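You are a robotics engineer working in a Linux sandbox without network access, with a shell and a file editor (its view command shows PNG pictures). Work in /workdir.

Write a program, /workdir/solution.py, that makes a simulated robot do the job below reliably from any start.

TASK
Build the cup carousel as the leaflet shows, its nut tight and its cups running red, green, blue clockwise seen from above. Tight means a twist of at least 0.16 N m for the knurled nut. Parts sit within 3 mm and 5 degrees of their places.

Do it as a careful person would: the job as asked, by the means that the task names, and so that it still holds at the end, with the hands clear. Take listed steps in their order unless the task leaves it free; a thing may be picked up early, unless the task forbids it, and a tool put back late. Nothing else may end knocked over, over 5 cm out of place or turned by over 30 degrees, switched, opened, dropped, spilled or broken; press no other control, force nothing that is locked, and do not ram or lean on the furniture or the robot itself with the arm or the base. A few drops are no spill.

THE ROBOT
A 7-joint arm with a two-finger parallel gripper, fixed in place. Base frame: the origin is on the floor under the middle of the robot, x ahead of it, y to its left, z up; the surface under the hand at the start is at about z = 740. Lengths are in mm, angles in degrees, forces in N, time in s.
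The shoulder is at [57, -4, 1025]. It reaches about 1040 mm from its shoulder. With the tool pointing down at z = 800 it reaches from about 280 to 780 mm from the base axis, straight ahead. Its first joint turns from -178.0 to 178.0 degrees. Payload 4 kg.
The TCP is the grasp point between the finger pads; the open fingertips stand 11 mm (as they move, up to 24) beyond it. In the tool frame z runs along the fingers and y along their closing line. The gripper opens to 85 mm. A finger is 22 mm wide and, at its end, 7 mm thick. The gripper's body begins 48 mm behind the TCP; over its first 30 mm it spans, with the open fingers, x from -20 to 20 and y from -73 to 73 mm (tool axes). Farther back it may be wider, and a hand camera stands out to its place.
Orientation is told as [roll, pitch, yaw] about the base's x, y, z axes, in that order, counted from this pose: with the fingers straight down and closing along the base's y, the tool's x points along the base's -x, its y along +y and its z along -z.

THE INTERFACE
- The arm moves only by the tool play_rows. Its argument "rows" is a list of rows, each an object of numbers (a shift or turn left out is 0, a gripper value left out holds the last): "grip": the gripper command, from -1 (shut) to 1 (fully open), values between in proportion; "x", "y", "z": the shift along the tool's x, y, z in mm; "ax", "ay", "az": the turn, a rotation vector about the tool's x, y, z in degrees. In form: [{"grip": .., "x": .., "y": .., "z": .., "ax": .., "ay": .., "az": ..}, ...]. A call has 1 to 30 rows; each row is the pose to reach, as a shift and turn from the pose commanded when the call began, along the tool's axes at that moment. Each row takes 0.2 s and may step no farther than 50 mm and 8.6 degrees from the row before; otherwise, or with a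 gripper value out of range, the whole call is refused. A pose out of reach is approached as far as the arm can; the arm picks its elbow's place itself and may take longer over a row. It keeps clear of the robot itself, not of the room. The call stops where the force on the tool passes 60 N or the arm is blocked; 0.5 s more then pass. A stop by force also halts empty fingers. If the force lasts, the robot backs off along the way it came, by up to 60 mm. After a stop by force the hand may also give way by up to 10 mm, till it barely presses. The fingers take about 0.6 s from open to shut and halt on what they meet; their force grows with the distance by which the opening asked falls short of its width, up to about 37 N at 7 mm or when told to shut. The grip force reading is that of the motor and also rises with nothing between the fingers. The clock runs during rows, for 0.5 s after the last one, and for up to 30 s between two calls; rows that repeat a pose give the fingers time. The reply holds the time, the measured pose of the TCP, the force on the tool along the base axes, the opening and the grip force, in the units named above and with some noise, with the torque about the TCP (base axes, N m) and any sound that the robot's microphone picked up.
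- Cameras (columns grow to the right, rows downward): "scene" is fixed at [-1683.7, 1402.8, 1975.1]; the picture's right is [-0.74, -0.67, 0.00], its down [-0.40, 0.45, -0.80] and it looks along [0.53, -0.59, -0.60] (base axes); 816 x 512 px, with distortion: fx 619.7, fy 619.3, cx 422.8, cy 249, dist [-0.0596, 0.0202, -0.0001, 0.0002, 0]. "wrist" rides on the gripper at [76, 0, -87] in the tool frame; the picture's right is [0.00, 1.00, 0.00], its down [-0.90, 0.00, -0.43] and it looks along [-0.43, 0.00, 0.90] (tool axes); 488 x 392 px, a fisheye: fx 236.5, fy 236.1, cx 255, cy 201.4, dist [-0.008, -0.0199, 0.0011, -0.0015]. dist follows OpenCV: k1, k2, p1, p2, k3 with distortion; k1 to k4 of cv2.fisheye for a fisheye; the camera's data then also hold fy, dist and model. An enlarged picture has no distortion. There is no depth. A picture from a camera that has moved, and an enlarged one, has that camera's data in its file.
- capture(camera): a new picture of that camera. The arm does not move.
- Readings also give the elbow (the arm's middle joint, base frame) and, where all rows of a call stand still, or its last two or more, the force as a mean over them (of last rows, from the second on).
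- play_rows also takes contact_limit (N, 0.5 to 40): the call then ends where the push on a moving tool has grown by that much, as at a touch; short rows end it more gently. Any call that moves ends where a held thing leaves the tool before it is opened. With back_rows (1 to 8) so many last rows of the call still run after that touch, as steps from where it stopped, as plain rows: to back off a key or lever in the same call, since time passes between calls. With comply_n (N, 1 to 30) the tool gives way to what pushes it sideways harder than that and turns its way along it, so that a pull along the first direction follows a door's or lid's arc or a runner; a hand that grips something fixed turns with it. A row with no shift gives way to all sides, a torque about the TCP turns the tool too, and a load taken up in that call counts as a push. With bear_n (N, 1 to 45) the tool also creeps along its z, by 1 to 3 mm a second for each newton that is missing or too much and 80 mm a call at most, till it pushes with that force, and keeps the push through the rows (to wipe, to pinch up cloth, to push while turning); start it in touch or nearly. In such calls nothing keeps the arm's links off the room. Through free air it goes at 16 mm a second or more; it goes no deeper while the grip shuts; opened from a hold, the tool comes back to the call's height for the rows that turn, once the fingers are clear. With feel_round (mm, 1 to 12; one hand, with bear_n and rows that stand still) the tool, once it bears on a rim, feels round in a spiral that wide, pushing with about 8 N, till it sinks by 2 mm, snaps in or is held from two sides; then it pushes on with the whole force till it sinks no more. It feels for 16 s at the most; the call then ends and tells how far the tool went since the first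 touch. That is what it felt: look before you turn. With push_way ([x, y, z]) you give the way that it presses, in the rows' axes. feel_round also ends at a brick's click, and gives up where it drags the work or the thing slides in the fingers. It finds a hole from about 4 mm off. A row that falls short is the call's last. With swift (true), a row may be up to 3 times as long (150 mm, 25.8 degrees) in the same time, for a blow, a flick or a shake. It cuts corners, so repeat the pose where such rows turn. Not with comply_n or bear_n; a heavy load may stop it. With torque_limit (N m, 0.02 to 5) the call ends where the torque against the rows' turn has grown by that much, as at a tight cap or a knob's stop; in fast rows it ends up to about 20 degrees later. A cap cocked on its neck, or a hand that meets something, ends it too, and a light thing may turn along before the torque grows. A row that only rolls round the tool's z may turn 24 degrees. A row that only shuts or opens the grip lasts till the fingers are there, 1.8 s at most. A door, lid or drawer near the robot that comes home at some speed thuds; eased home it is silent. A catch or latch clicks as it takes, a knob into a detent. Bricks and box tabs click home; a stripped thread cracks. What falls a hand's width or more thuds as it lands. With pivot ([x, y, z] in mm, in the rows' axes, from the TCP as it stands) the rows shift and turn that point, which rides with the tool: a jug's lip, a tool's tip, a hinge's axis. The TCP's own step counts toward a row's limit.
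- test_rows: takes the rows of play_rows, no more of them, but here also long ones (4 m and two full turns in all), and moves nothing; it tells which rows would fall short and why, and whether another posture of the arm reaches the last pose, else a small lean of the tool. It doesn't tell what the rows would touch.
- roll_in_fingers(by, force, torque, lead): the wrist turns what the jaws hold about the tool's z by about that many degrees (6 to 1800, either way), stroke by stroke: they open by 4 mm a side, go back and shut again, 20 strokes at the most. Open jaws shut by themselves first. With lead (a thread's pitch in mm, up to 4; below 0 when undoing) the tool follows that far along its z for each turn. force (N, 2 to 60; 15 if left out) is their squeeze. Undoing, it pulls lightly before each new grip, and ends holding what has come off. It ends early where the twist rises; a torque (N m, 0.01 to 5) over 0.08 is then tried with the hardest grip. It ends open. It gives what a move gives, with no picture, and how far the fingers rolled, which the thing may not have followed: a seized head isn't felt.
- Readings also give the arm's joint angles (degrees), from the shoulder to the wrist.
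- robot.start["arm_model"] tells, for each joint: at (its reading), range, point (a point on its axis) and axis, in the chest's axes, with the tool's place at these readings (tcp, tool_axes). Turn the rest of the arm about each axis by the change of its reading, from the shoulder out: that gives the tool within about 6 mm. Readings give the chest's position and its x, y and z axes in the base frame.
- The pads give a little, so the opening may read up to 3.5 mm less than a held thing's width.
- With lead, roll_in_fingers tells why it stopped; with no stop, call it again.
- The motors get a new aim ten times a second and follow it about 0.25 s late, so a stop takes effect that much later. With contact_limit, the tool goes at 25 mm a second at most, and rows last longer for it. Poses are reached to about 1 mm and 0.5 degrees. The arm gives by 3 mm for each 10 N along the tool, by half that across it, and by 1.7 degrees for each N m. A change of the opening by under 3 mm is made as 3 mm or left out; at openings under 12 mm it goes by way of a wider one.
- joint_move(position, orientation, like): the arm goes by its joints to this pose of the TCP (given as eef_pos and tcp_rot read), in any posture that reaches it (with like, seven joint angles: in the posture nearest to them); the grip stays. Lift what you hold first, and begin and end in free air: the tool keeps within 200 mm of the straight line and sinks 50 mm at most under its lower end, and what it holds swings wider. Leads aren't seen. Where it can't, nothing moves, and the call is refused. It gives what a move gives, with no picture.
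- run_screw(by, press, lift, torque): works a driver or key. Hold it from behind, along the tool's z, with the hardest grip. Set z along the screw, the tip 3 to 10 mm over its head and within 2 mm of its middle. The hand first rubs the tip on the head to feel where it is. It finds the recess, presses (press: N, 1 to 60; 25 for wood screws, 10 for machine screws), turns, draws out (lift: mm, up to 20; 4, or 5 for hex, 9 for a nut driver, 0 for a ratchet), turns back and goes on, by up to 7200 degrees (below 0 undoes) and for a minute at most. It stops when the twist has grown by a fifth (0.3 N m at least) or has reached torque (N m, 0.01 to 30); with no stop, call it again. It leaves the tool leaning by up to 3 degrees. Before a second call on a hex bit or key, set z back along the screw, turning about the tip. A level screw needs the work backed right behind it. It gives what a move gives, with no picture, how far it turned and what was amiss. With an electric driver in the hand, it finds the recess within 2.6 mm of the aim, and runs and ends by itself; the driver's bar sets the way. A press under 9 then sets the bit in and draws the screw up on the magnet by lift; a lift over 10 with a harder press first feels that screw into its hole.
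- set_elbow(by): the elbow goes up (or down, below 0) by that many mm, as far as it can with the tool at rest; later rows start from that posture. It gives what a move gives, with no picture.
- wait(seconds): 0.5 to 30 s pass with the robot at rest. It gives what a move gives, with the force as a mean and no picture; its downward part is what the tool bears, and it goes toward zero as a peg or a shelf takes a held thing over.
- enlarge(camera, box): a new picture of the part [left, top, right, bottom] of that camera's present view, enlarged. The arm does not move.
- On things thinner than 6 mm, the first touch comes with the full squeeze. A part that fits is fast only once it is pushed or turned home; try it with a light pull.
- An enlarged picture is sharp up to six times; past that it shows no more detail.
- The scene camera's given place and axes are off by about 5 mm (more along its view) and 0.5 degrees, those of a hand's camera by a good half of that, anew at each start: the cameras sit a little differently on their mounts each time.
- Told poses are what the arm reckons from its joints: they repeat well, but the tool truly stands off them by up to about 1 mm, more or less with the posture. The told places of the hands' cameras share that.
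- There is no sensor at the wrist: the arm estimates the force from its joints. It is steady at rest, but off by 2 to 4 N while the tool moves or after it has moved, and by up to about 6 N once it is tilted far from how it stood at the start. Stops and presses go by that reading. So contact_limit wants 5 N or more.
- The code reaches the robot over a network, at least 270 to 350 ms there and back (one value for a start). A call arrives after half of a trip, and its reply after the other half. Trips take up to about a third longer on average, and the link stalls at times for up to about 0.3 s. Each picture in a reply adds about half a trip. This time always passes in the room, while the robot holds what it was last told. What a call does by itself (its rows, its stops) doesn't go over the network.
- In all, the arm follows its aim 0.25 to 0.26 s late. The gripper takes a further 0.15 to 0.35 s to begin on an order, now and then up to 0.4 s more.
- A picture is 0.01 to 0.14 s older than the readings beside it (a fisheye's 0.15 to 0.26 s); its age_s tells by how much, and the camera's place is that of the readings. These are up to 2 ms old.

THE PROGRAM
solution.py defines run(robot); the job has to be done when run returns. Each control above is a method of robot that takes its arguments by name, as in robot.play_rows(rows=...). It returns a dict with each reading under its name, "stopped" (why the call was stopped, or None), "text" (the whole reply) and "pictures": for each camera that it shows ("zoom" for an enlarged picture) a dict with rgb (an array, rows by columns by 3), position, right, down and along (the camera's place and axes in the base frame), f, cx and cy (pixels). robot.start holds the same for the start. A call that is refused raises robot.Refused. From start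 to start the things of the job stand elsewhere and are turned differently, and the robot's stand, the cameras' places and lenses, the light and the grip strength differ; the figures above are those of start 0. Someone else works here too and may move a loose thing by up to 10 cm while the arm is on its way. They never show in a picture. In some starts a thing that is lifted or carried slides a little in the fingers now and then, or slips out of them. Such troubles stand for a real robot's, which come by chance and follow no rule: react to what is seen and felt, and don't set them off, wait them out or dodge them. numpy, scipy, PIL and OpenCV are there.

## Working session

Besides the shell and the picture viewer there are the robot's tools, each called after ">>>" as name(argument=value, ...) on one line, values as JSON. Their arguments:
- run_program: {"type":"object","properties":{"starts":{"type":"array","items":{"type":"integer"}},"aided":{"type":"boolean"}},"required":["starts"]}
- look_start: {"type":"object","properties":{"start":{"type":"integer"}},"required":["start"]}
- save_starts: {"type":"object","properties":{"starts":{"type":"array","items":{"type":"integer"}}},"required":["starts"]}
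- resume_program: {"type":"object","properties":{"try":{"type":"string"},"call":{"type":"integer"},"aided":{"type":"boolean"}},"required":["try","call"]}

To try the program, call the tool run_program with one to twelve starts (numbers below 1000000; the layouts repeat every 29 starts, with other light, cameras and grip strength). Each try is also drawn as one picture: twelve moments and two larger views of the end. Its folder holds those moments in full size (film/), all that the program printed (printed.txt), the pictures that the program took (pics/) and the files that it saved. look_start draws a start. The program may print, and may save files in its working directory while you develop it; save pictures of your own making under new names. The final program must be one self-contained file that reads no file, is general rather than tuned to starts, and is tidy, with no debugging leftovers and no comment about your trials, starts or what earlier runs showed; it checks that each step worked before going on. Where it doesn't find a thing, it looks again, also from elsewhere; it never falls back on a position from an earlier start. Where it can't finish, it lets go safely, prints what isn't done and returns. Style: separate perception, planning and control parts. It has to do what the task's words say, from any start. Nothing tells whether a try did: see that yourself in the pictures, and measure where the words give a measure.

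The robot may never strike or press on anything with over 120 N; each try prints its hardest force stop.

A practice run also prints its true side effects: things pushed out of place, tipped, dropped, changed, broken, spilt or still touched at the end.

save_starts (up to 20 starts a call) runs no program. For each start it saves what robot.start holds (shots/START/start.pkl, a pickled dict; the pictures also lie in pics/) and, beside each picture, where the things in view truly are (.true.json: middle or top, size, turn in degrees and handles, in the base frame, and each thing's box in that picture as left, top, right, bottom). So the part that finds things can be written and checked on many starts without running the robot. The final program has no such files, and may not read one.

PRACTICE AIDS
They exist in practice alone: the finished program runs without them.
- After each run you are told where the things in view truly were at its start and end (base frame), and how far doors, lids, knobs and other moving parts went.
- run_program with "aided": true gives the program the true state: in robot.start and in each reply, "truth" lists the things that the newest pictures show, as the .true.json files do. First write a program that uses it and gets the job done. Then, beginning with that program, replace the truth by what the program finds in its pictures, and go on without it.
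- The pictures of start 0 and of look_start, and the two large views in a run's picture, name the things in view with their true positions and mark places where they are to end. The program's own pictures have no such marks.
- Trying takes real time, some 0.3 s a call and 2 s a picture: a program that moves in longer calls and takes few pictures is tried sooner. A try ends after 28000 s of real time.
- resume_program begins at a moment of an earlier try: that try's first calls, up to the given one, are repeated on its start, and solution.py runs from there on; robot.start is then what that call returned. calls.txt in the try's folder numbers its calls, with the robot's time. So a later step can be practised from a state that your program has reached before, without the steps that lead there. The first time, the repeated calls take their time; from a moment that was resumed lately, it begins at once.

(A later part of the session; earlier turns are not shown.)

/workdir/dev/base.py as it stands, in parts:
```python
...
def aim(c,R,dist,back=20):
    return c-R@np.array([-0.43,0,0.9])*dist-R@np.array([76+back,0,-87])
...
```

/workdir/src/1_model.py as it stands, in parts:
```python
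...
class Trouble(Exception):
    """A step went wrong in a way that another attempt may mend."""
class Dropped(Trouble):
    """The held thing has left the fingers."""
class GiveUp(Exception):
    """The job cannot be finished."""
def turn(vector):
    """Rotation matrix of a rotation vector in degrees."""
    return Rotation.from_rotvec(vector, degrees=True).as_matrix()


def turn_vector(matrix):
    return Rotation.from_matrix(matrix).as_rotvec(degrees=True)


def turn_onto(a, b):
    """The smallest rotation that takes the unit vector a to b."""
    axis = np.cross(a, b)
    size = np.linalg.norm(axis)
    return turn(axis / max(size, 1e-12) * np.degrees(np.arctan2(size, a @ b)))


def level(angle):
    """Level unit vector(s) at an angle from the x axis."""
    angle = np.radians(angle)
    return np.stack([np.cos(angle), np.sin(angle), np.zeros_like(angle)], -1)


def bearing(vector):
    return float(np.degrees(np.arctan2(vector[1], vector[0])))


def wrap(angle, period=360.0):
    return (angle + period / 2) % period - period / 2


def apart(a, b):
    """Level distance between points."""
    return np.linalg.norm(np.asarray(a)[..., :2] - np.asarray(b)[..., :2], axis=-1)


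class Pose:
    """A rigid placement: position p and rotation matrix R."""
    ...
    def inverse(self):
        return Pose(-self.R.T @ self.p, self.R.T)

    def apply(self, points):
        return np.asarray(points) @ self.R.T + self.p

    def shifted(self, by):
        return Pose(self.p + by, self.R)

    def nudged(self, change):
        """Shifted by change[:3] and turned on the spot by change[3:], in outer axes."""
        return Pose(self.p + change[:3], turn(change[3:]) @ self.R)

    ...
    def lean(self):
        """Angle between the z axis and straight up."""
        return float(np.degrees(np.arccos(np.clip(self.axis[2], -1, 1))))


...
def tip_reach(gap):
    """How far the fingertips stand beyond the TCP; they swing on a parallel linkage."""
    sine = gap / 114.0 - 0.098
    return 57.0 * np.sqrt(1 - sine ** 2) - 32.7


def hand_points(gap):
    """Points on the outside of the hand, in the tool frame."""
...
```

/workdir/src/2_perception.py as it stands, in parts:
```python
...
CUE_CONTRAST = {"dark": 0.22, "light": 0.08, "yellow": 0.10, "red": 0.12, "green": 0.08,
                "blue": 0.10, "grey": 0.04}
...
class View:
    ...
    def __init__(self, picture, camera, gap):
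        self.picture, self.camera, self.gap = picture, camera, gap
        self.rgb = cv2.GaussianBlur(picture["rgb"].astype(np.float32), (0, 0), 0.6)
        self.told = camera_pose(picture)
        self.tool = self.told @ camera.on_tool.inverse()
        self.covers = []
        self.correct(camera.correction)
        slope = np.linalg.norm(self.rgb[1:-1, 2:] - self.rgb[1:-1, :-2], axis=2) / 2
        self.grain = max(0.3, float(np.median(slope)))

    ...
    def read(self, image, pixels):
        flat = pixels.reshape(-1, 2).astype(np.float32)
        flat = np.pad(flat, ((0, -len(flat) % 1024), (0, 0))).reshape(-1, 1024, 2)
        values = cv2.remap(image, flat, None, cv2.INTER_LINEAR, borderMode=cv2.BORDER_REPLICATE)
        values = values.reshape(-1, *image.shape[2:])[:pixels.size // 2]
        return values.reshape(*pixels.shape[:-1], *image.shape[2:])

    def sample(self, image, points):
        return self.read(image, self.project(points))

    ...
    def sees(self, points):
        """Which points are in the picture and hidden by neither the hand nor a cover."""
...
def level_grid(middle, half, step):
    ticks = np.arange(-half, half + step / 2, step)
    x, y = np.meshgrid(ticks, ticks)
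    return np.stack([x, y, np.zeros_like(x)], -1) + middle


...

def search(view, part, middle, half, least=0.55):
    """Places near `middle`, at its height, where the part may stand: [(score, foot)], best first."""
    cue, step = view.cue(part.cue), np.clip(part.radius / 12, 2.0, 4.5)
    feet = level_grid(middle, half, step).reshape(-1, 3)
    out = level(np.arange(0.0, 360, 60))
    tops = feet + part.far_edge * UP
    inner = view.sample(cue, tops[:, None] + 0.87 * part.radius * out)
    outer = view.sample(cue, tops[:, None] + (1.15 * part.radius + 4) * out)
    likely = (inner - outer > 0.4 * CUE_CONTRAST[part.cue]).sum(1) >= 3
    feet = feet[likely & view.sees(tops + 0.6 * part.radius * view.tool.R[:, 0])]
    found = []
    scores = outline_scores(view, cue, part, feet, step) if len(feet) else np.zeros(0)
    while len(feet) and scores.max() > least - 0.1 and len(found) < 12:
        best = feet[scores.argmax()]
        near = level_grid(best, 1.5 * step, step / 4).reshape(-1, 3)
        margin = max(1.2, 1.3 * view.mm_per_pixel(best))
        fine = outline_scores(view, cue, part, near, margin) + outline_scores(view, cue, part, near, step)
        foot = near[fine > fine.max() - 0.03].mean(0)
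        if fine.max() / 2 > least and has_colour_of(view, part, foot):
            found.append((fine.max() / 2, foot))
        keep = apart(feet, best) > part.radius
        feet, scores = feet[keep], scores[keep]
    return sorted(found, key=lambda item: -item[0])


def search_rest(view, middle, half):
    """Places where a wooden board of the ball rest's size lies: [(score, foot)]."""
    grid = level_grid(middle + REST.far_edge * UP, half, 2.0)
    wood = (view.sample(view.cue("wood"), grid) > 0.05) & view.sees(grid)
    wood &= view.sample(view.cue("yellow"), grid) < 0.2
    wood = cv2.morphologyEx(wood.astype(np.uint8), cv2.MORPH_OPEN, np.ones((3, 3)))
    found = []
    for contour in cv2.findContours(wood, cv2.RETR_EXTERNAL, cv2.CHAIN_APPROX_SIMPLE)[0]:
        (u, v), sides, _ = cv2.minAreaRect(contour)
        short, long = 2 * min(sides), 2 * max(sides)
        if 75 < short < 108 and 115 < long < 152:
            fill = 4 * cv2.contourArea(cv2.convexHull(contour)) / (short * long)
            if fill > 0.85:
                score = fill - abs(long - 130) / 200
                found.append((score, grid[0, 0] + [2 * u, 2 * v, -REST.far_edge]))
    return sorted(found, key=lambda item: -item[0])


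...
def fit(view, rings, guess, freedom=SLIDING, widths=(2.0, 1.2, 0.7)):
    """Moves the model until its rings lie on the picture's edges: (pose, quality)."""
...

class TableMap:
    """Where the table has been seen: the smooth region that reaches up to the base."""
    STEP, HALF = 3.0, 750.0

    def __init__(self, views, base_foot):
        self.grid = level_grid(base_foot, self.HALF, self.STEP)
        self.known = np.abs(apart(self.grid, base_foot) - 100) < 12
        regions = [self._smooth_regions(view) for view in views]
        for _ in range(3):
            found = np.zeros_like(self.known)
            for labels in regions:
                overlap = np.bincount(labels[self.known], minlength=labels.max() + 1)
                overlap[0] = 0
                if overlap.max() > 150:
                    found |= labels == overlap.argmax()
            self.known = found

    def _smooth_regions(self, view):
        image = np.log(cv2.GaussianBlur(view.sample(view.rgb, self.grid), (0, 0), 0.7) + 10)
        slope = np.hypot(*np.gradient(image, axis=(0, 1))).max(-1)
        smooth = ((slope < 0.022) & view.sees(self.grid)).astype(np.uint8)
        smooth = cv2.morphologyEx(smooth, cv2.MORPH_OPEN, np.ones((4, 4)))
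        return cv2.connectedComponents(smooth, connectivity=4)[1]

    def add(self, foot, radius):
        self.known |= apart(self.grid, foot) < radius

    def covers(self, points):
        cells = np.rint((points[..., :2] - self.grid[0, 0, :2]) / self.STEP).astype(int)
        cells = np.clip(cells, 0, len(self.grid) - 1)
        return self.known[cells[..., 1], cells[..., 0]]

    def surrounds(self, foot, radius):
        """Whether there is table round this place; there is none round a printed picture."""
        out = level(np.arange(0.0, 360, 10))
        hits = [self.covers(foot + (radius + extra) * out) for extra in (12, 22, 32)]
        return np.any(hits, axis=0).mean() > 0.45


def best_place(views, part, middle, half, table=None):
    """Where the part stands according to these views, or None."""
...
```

View /tmp/a.png

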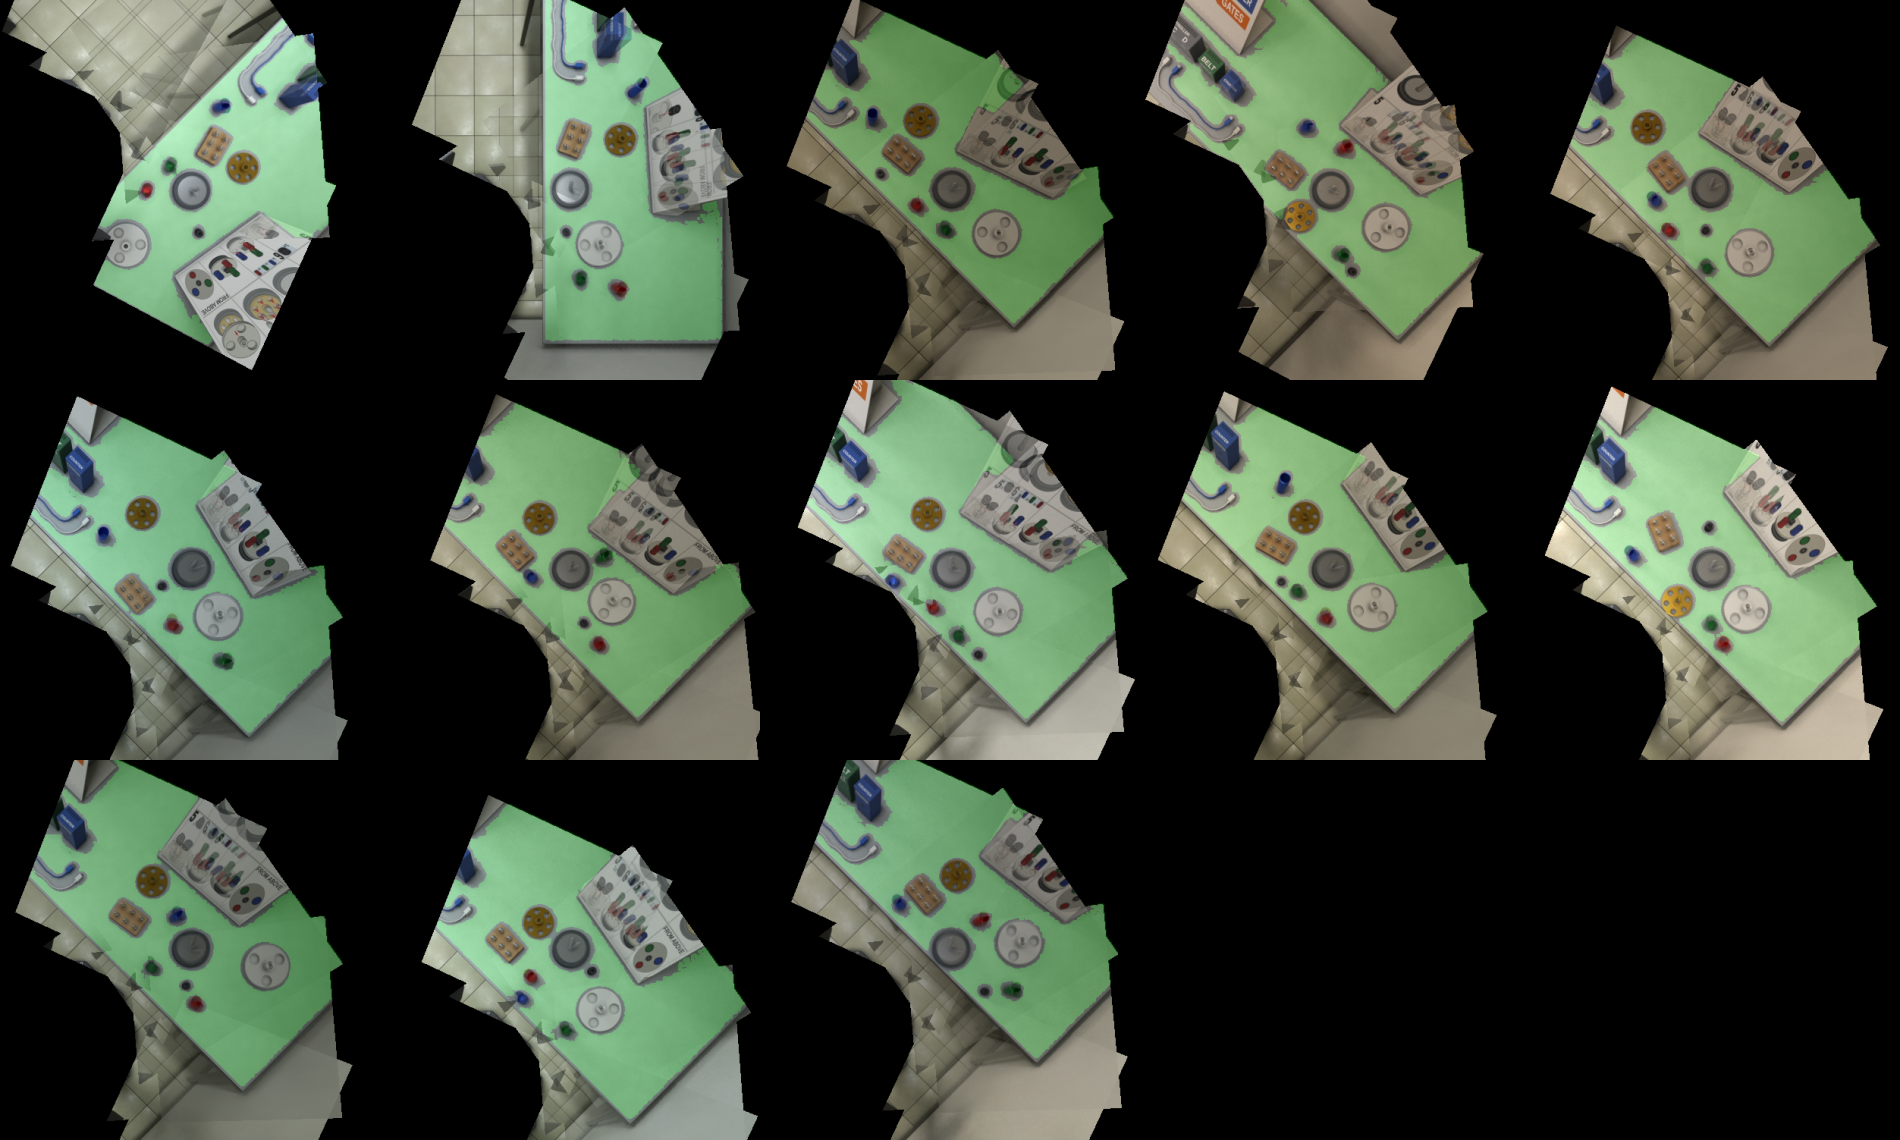

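```bash
cd /workdir; python3 - <<'E'
s=open('src/2_perception.py').read()
a=s.index('class TableMap:')
s=s[:a]+'''class TableMap:
    """Where the table has been seen: the smooth region that reaches up to the base."""
    STEP, HALF = 3.0, 750.0

    def __init__(self, views, base_foot):
        self.grid = level_grid(base_foot, self.HALF, self.STEP)
        self.known = np.abs(apart(self.grid, base_foot) - 100) < 12
        for _ in range(3):
            self.known = np.any([self.seen_in(view) for view in views], axis=0)

    def seen_in(self, view):
        """The cells in which this view shows bare table."""
        if view.smooth_regions is None:
            image = np.log(cv2.GaussianBlur(view.sample(view.rgb, self.grid), (0, 0), 0.7) + 10)
            slope = np.hypot(*np.gradient(image, axis=(0, 1))).max(-1)
            smooth = ((slope < 0.022) & view.sees(self.grid)).astype(np.uint8)
            smooth = cv2.morphologyEx(smooth, cv2.MORPH_OPEN, np.ones((4, 4)))
            view.smooth_regions = cv2.connectedComponents(smooth, connectivity=4)[1]
        labels = view.smooth_regions
        sizes = np.bincount(labels.ravel())
        overlap = np.bincount(labels[self.known], minlength=len(sizes))
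        overlap[0] = 0
        is_table = (overlap > 150) & ((overlap == overlap.max()) | (overlap > 0.7 * sizes))
        return is_table[labels]

    def add(self, foot, radius):
        self.known |= apart(self.grid, foot) < radius

    def covers(self, points, mask=None):
        cells = np.rint((points[..., :2] - self.grid[0, 0, :2]) / self.STEP).astype(int)
        cells = np.clip(cells, 0, len(self.grid) - 1)
        return (self.known if mask is None else mask)[cells[..., 1], cells[..., 0]]

    def surrounds(self, view, foot, radius):
        """Whether the view shows table round this place; there is none round a printed picture."""
        out, bare = level(np.arange(0.0, 360, 10)), self.seen_in(view)
        hits = [self.covers(foot + (radius + extra) * out, bare) for extra in (12, 22, 32)]
        return np.any(hits, axis=0).mean() > 0.35


def best_place(views, part, middle, half, table=None):
    """Where the part stands according to these views, or None."""
    found = [(score, foot) for view in views
             for score, foot in (search_rest if part is REST else search)(view, part, middle, half)
             if table is None or table.surrounds(view, foot, part.radius)]
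    if not found:
        return None

    def support(item):
        return item[0] + 0.1 * sum(apart(item[1], other) < 10 for _, other in found)

    return max(found, key=support)[1]


def locate(view, part, foot, half=12.0, rings=None):
    """The exact pose of an upright part that stands about at `foot`, or None."""
    for _, rough in search(view, part, foot, half)[:2]:
        pose, quality = fit(view, rings or part.rings, Pose(rough))
        if quality > 0.45:
            return pose
    return None


def locate_balls(view, middle, half):
    """The feet of the balls that lie on the wooden rest."""
    feet = []
    for _, rough in search(view, BALL, middle, half):
        centre = rough + BALL.radius * UP
        sight = (view.eye.p - centre) / np.linalg.norm(view.eye.p - centre)
        pose, quality = fit(view, BALL.rings, Pose(centre, turn_onto(UP, sight)))
        if quality > 0.35:
            feet.append(pose.p - BALL.radius * UP)
    return feet
'''
s=s.replace('''        self.covers = []
''','''        self.covers, self.smooth_regions = [], None
''')
s=s.replace('def search_rest(view, middle, half):','def search_rest(view, part, middle, half):').replace('middle + REST.far_edge','middle + part.far_edge').replace('-REST.far_edge]','-part.far_edge]')
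s=s.replace('def search(view, part, middle, half, least=0.55):','def search(view, part, middle, half):')
s=s.replace('''    feet = level_grid(middle, half, step).reshape(-1, 3)
''','''    least = 0.75 if part.cue in ("dark", "light") else 0.5
    feet = level_grid(middle, half, step).reshape(-1, 3)
    feet = feet[view.sees(feet + part.far_edge * UP + 0.6 * part.radius * view.tool.R[:, 0])]
''')
s=s.replace('''    likely = (inner - outer > 0.4 * CUE_CONTRAST[part.cue]).sum(1) >= 3
    feet = feet[likely & view.sees(tops + 0.6 * part.radius * view.tool.R[:, 0])]
''','''    feet = feet[(inner - outer > 0.4 * CUE_CONTRAST[part.cue]).sum(1) >= 3]
''')
s=s.replace('''        flat = np.pad(flat, ((0, -len(flat) % 1024), (0, 0)))''','''        flat = np.pad(flat, ((0, 1024 - len(flat) % 1024), (0, 0)))''')
open('src/2_perception.py','w').write(s)
E
cat > src/3_planning.py <<'E'


# ======================================================================================
# Planning
# ======================================================================================

TRAVEL_HEIGHT = 115.0   # fingertips above the table when the empty hand travels
LOOK_BACK = 95.0        # how far behind a grip the hand stands to look
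TILTS = (0, 8, 15, 22, 30, 38, 45, 52, 60)


def hand_rotation(heading, tilt):
    """The camera's side of the hand faces `heading`, and the fingers lean that way by `tilt`."""
    return turn((heading + 180) * UP) @ turn([0, tilt, 0]) @ FINGERS_DOWN


def heading_of(rotation):
    return bearing(rotation[:, 1]) + 90


def excess(value, limit):
    return max(0.0, value - limit)


class Reach:
    """What the arm can do with its elbow up."""

    def __init__(self, start):
        model = start["arm_model"]
        joints = np.array(model["point"])
        self.shoulder = start["chest position"] + np.r_[joints[0, :2], joints[1, 2]]
        self.upper_arm = np.linalg.norm(joints[3] - joints[1])
        self.forearm = np.linalg.norm(joints[5] - joints[3])
        self.hand = np.linalg.norm(model["tcp"] - joints[5])
        self.span = self.upper_arm + self.forearm

    def azimuth(self, point):
        return bearing(point - self.shoulder)

    def wrist(self, tool):
        return tool.p - self.hand * tool.axis - self.shoulder

    def joints(self, tool):
        """Rough joint angles, with the elbow straight above the line from shoulder to wrist."""
        wrist = self.wrist(tool)
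        a, b, c = self.upper_arm, self.forearm, min(np.linalg.norm(wrist), self.span - 0.1)
        rise = np.arctan2(wrist[2], np.hypot(*wrist[:2]))
        upper = rise + np.arccos(np.clip((a * a + c * c - b * b) / (2 * a * c), -1, 1))
        fore = rise - np.arccos(np.clip((b * b + c * c - a * a) / (2 * b * c), -1, 1))
        out = level(bearing(wrist))
        side, along = np.cross(UP, out), np.cos(fore) * out + np.sin(fore) * UP
        hinge = np.cross(along, tool.axis)
        roll = np.arctan2(np.cross(side, hinge) @ along, side @ hinge)
        spin = np.arctan2(np.cross(hinge, -tool.R[:, 1]) @ tool.axis, hinge @ -tool.R[:, 1])
        bend = np.arccos(np.clip(along @ tool.axis, -1, 1))
        return np.r_[bearing(wrist), np.degrees([np.pi / 2 - upper, 0, upper - fore, -roll, bend, -spin])]

    def strain(self, tool):
        """0 for an easy pose; it grows toward the joints' limits and the straight wrist."""
        stretch = np.linalg.norm(self.wrist(tool))
        *_, roll, bend, spin = self.joints(tool)
        return (0.3 * excess(stretch, self.span - 25) + 10 * excess(stretch, self.span - 11)
                + excess(280, stretch) + 0.4 * excess(25, bend) + excess(bend, 108)
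                + 0.2 * excess(abs(roll), 75) + excess(abs(spin), 145))

    def within(self, tool):
        """The pose, drawn toward the shoulder if it is beyond easy reach."""
        wrist = self.wrist(tool)
        furthest = np.sqrt((self.span - 14) ** 2 - wrist[2] ** 2)
        return tool.shifted(-excess(np.hypot(*wrist[:2]), furthest) * level(bearing(wrist)))

    def blend(self, a, b, share):
        """A pose between two others; the hand turns the way that its last joint allows."""
        headings = [self.azimuth(t.p) + wrap(heading_of(t.R) - self.azimuth(t.p)) for t in (a, b)]
        rests = [turn(-heading * UP) @ t.R for heading, t in zip(headings, (a, b))]
        rest = turn(share * turn_vector(rests[1] @ rests[0].T)) @ rests[0]
        heading = headings[0] + share * (headings[1] - headings[0])
        return Pose(a.p + share * (b.p - a.p), turn(heading * UP) @ rest)


def solids_of(part, foot):
    """Obstacles as rows of x, y, radius and the height of the top."""
    return [(foot[0], foot[1], radius, foot[2] + height) for radius, height in part.solids]


def overlaps(points, obstacles, margin):
    """How deep each point lies in each obstacle, from the side and from above."""
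    obstacles = np.reshape(obstacles, (-1, 4))
    sideways = obstacles[:, 2] + margin - apart(points[..., None, :], obstacles[:, :2])
    return sideways, obstacles[:, 3] + margin - points[..., None, 2]


def intrusion(points, obstacles, margin):
    return float(np.minimum(*overlaps(points, obstacles, margin)).max(initial=0))


def lift_needed(points, obstacles, margin):
    sideways, above = overlaps(points, obstacles, margin)
    return float(np.where(sideways > 0, above, 0).max(initial=0))


def grip_on(part, place, heading, tilt):
    """The tool pose for a grip about the part's axis, the fingers closing across their lean."""
    sine, cosine = np.sin(np.radians(tilt)), np.cos(np.radians(tilt))
    pinch = np.array([-min(6.0, 20 * sine), 0, tip_reach(part.grip_width) - 4])
    height = part.grip_low + 4 * cosine + (FINGER_HALF_WIDTH + pinch[0]) * sine
    rotation = turn_onto(UP, place.axis) @ hand_rotation(heading, tilt)
    return Pose(place.p + (BALL.radius if part is BALL else height) * place.axis - rotation @ pinch, rotation)


def easiest_heading(reach, part, place, tilt, obstacles):
    """(cost, heading) of the best way to hold the part at this place with this tilt."""
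    azimuth, hand = reach.azimuth(place.p), hand_points(part.grip_width + 14)

    def cost(offset):
        tool = grip_on(part, place, azimuth + offset, tilt)
        points = tool.apply(hand)
        # The leaflet stands behind the parts and leans back.
        overhang = ((points - place.p) @ level(azimuth) - 0.5 * (points[:, 2] - TABLE_Z)).max()
        return (reach.strain(tool) + reach.strain(tool.shifted(50 * UP - 10 * level(azimuth)))
                + 4 * intrusion(points, obstacles, 6) + 0.5 * intrusion(points, obstacles, 14)
                + 0.2 * excess(overhang, 20) + 0.02 * abs(offset)), azimuth + offset

    return min(cost(offset) for offset in range(-135, 136, 15))


def plan_grip(reach, part, place, obstacles, goal=None, tilts=TILTS):
    """(cost, heading, tilt) of a grip that also serves for setting the part down at `goal`."""
    options = []
    for tilt in tilts:
        cost, heading = easiest_heading(reach, part, place, tilt, obstacles)
        if goal is not None:
            cost += easiest_heading(reach, part, Pose(goal), tilt, [])[0]
        options.append((cost + (0.3 if part is BALL else 0.1) * tilt, heading, tilt))
    return min(options)


def tool_for(held, foot, rotation):
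    """The tool pose, near this rotation, that has the held part upright with its foot there."""
    rotation = turn_onto(rotation @ held.axis, UP) @ rotation
    return Pose(foot - rotation @ held.p, rotation)


def plan_travel(reach, start, end):
    """Way of the empty hand: up, across above everything on the table, and down."""
    def raised(tool):
        lowest = tool.apply(hand_points(0))[:, 2].min()
        return reach.within(tool.shifted(excess(TABLE_Z + TRAVEL_HEIGHT, lowest) * UP))

    if apart(start.p, end.p) < 12 and np.linalg.norm(turn_vector(start.R.T @ end.R)) < 20:
        return [end]
    first, last = raised(start), raised(end)
    return [reach.within(reach.blend(first, last, share)) for share in np.linspace(0, 1, 25)] + [end]


def plan_carry(reach, start, end, part, held, obstacles, table):
    """Way of the hand with a part: low over bare table, and over other things only if need be."""
    rim = part.radius * level(np.arange(0.0, 360, 15))
    load = np.vstack([rim, 0.7 * rim[::2], 0.35 * rim[::4], np.zeros((1, 3))])
    hand = hand_points(part.grip_width)
    shares = np.linspace(0, 1, 31)
    straight = [reach.blend(start, end, share) for share in shares]
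    feet = np.array([tool.apply(held.p) for tool in straight])
    across = level(bearing(feet[-1] - feet[0]) + 90)

    def route(bulge, peak):
        aside = bulge * np.interp(shares, [0, peak, 1], [0, 1, 0])[:, None] * across
        tools = [tool.shifted(shift - (foot[2] - TABLE_Z) * UP) for tool, shift, foot in zip(straight, aside, feet)]
        under = np.array([tool.apply(held.p) + load for tool in tools])
        heights = np.array([lift_needed(np.vstack([tool.apply(hand), points]), obstacles, 7)
                            for tool, points in zip(tools, under)])
        unknown = ~table.covers(under).all(1)
        steps = np.r_[0, apart(under[1:, -1], under[:-1, -1])]
        return float(steps @ (1 + heights / 8 + 30 * unknown)), tools, np.maximum(heights, 8 + 12 * unknown)

    detours = [(0, 0.5)] + [(bulge, peak) for bulge in (-120, -80, -40, 40, 80, 120) for peak in (0.3, 0.7)]
    _, tools, heights = min((route(*detour) for detour in detours), key=lambda item: item[0])
    heights[0] = max(heights[0], feet[0, 2] - TABLE_Z + 6)
    heights[-1] = max(heights[-1], feet[-1, 2] - TABLE_Z)
    heights = np.max([heights, np.r_[heights[1:], 0], np.r_[0, heights[:-1]]], axis=0)
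    step = max(apart(feet[0], feet[-1]) / len(shares), 1.0)
    ramps = heights - 1.5 * step * np.abs(np.arange(len(shares))[:, None] - np.arange(len(shares)))
    return [tool.shifted(height * UP) for tool, height in zip(tools, ramps.max(1))] + [end]


def plan_parking(reach, part, foot, obstacles, table):
    """A bare spot on the table near `foot` from which the part can be taken from straight above."""
    spots = level_grid(np.r_[foot[:2], TABLE_Z], 360, 12).reshape(-1, 3)
    spots = spots[(apart(spots, reach.shoulder) < reach.span - 50) & (apart(spots, reach.shoulder) > 420)]
    around = spots[:, None] + (part.radius + 25) * level(np.arange(0.0, 360, 30))
    spots = spots[table.covers(around).all(1) & table.covers(spots)]
    spots = spots[overlaps(spots, obstacles, part.radius + 25)[0].max(1, initial=-1) < 0]
    if not len(spots):
        raise GiveUp("there is no free spot to set the %s down" % part.name)
    return spots[apart(spots, foot).argmin()]
E
cat > src/4_control.py <<'E'


# ======================================================================================
# Control
# ======================================================================================

ROW_TIME = 0.2


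class Arm:
    """Moves the arm in base-frame poses and watches what it holds."""

    def __init__(self, robot):
        self.robot, self.reading = robot, robot.start
        self.reach = Reach(robot.start)
        self.aim = self.pose
        self.load_width = None

    @property
    def pose(self):
        rotation = Rotation.from_euler("xyz", self.reading["tcp_rot"], degrees=True).as_matrix()
        return Pose(self.reading["eef_pos"], rotation @ FINGERS_DOWN)

    @property
    def gap(self):
        return self.reading["finger_gap"]

    def holds(self, width):
        return -4.5 < self.gap - width < 2.5 and self.reading["finger_force"] > 5

    def call(self, control, **arguments):
        """Runs a control that moves the arm; tells whether it was stopped on the way."""
        self.reading = getattr(self.robot, control)(**arguments)
        if self.reading["stopped"] or control not in ("play_rows", "wait"):
            self.aim = self.pose
        if self.load_width is not None and not self.holds(self.load_width):
            self.load_width, self.aim = None, self.pose
            raise Dropped("it slipped out of the fingers")
        return bool(self.reading["stopped"])

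    def play(self, poses, **options):
        back, rows = self.aim.inverse(), []
        for pose in poses:
            step = back @ pose
            values = np.r_[step.p, turn_vector(step.R)].tolist()
            rows.append(dict(zip(("x", "y", "z", "ax", "ay", "az"), values)))
        self.aim = poses[-1]
        return self.call("play_rows", rows=rows, **options)

    def follow(self, path, speed, touch=None):
        """Goes through the poses, easing in and out; tells whether it was stopped on the way."""
        path = [self.aim] + list(path)
        spans = [max(np.linalg.norm(b.p - a.p) / speed, np.linalg.norm(turn_vector(a.R.T @ b.R)) / 26, 1e-6)
                 for a, b in zip(path, path[1:])]
        times = np.r_[0, np.cumsum(spans)]

        def pose_at(time):
            i = min(np.searchsorted(times, time, "right") - 1, len(spans) - 1)
            share, a, b = (time - times[i]) / spans[i], path[i], path[i + 1]
            return Pose(a.p + share * (b.p - a.p), a.R @ turn(share * turn_vector(a.R.T @ b.R)))

        calls = int(np.ceil(times[-1] / (28 * ROW_TIME)))
        rows = max(2, int(np.ceil(times[-1] / calls / ROW_TIME)))
        shares = np.arange(1, rows + 1) / rows
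        if touch is None:
            shares = shares * shares * (3 - 2 * shares)
        options = {} if touch is None else {"contact_limit": touch}
        for index in range(calls):
            poses = [pose_at((index + share) * times[-1] / calls) for share in shares]
            if self.play(poses + poses[-1:], **options):
                return True
        self._trim_aim()
        return False

    def _trim_aim(self):
        """Keeps the record of the commanded pose from drifting away from the readings."""
        miss = np.r_[self.pose.p - self.aim.p, turn_vector(self.pose.R @ self.aim.R.T)]
        if np.linalg.norm(miss[:3]) < 5:
            self.aim = self.aim.nudged(0.4 * miss)

    def move(self, path, speed=130):
        """Goes through free air and makes sure that it got there."""
        if self.follow(path, speed) or np.linalg.norm(self.pose.p - path[-1].p) > 5:
            raise Trouble("the arm did not get to its place")

    def travel(self, pose):
        self.move(plan_travel(self.reach, self.aim, pose))

    def settle(self, pose, speed=40):
        """Moves to the pose and corrects until the hand stands close to it."""
        self.move([pose], speed)
        for _ in range(3):
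            if apart(self.pose.p, pose.p) < 0.4:
                break
            self.move([pose], speed)

    def lower(self, pose, touch=7, speed=15):
        """Moves gently toward the pose until something is touched; tells how far short it ends."""
        self.follow([pose], speed, touch)
        return self.pose.p[2] - pose.p[2]

    def set_gap(self, gap):
        self.load_width = None
        grip = float(np.clip(2 * gap / FULLY_OPEN - 1, -1, 1))
        self.call("play_rows", rows=[{"grip": grip}])

    def grasp(self, width, squeeze):
        self.set_gap(width - squeeze)
        if not self.holds(width):
            self.call("wait", seconds=0.5)
        if not self.holds(width):
            raise Trouble("the fingers closed to %.0f mm, not on the part" % self.gap)
        self.load_width = width

    def rise(self):
        """Takes the hand straight up to where it may travel."""
        self.move(plan_travel(self.reach, self.aim, self.aim.shifted(100 * level(0.0)))[:1], 70)

    def is_tangled(self):
        joints = self.reading["joint angles"]
        return abs(joints[2]) > 60 or abs(joints[4]) > 95 or joints[5] < 5

    def untangle(self, pose):
        """Goes to a pose in free air by the joints, ending with the elbow up."""
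        orientation = Rotation.from_matrix(pose.R @ FINGERS_DOWN).as_euler("xyz", degrees=True)
        self.call("joint_move", position=pose.p.tolist(), orientation=orientation.tolist(),
                  like=self.reach.joints(pose).tolist())
E
cat > /tmp/t.py <<'E'
import glob,pickle,json,time
exec(''.join(open(f).read() for f in sorted(glob.glob('src/[1-4]*.py'))))
s=pickle.load(open('shots/0/start.pkl','rb')); r=Reach(s); print(r.shoulder,r.span,r.hand)
m=s['arm_model']
def fk(q):
    T=Pose(np.zeros(3))
    for a,p,ax,qq in zip(m['at'],m['point'],m['axis'],q):
        R=turn(np.array(ax)/np.linalg.norm(ax)*(qq-a)); T=T@Pose(np.array(p)-R@p,R)
    return Pose(s['chest position'])@T@Pose(m['tcp'],np.array(m['tool_axes']).T)
for q in ([30,30,0,80,0,50,0],[30,30,0,80,40,50,60],[10,40,0,70,-50,30,-100]):
    print(q,r.joints(fk(q)).round())
E
python3 /tmp/t.py
```

```text
[5.9900e+01 1.0000e-01 1.0248e+03] 735.2388996854008 309.50006462034867
[30, 30, 0, 80, 0, 50, 0] [30. 30.  0. 80.  0. 50. -0.]
[30, 30, 0, 80, 40, 50, 60] [30. 30.  0. 80. 40. 50. 60.]
[10, 40, 0, 70, -50, 30, -100] [  10.   40.    0.   70.  -50.   30. -100.]
```

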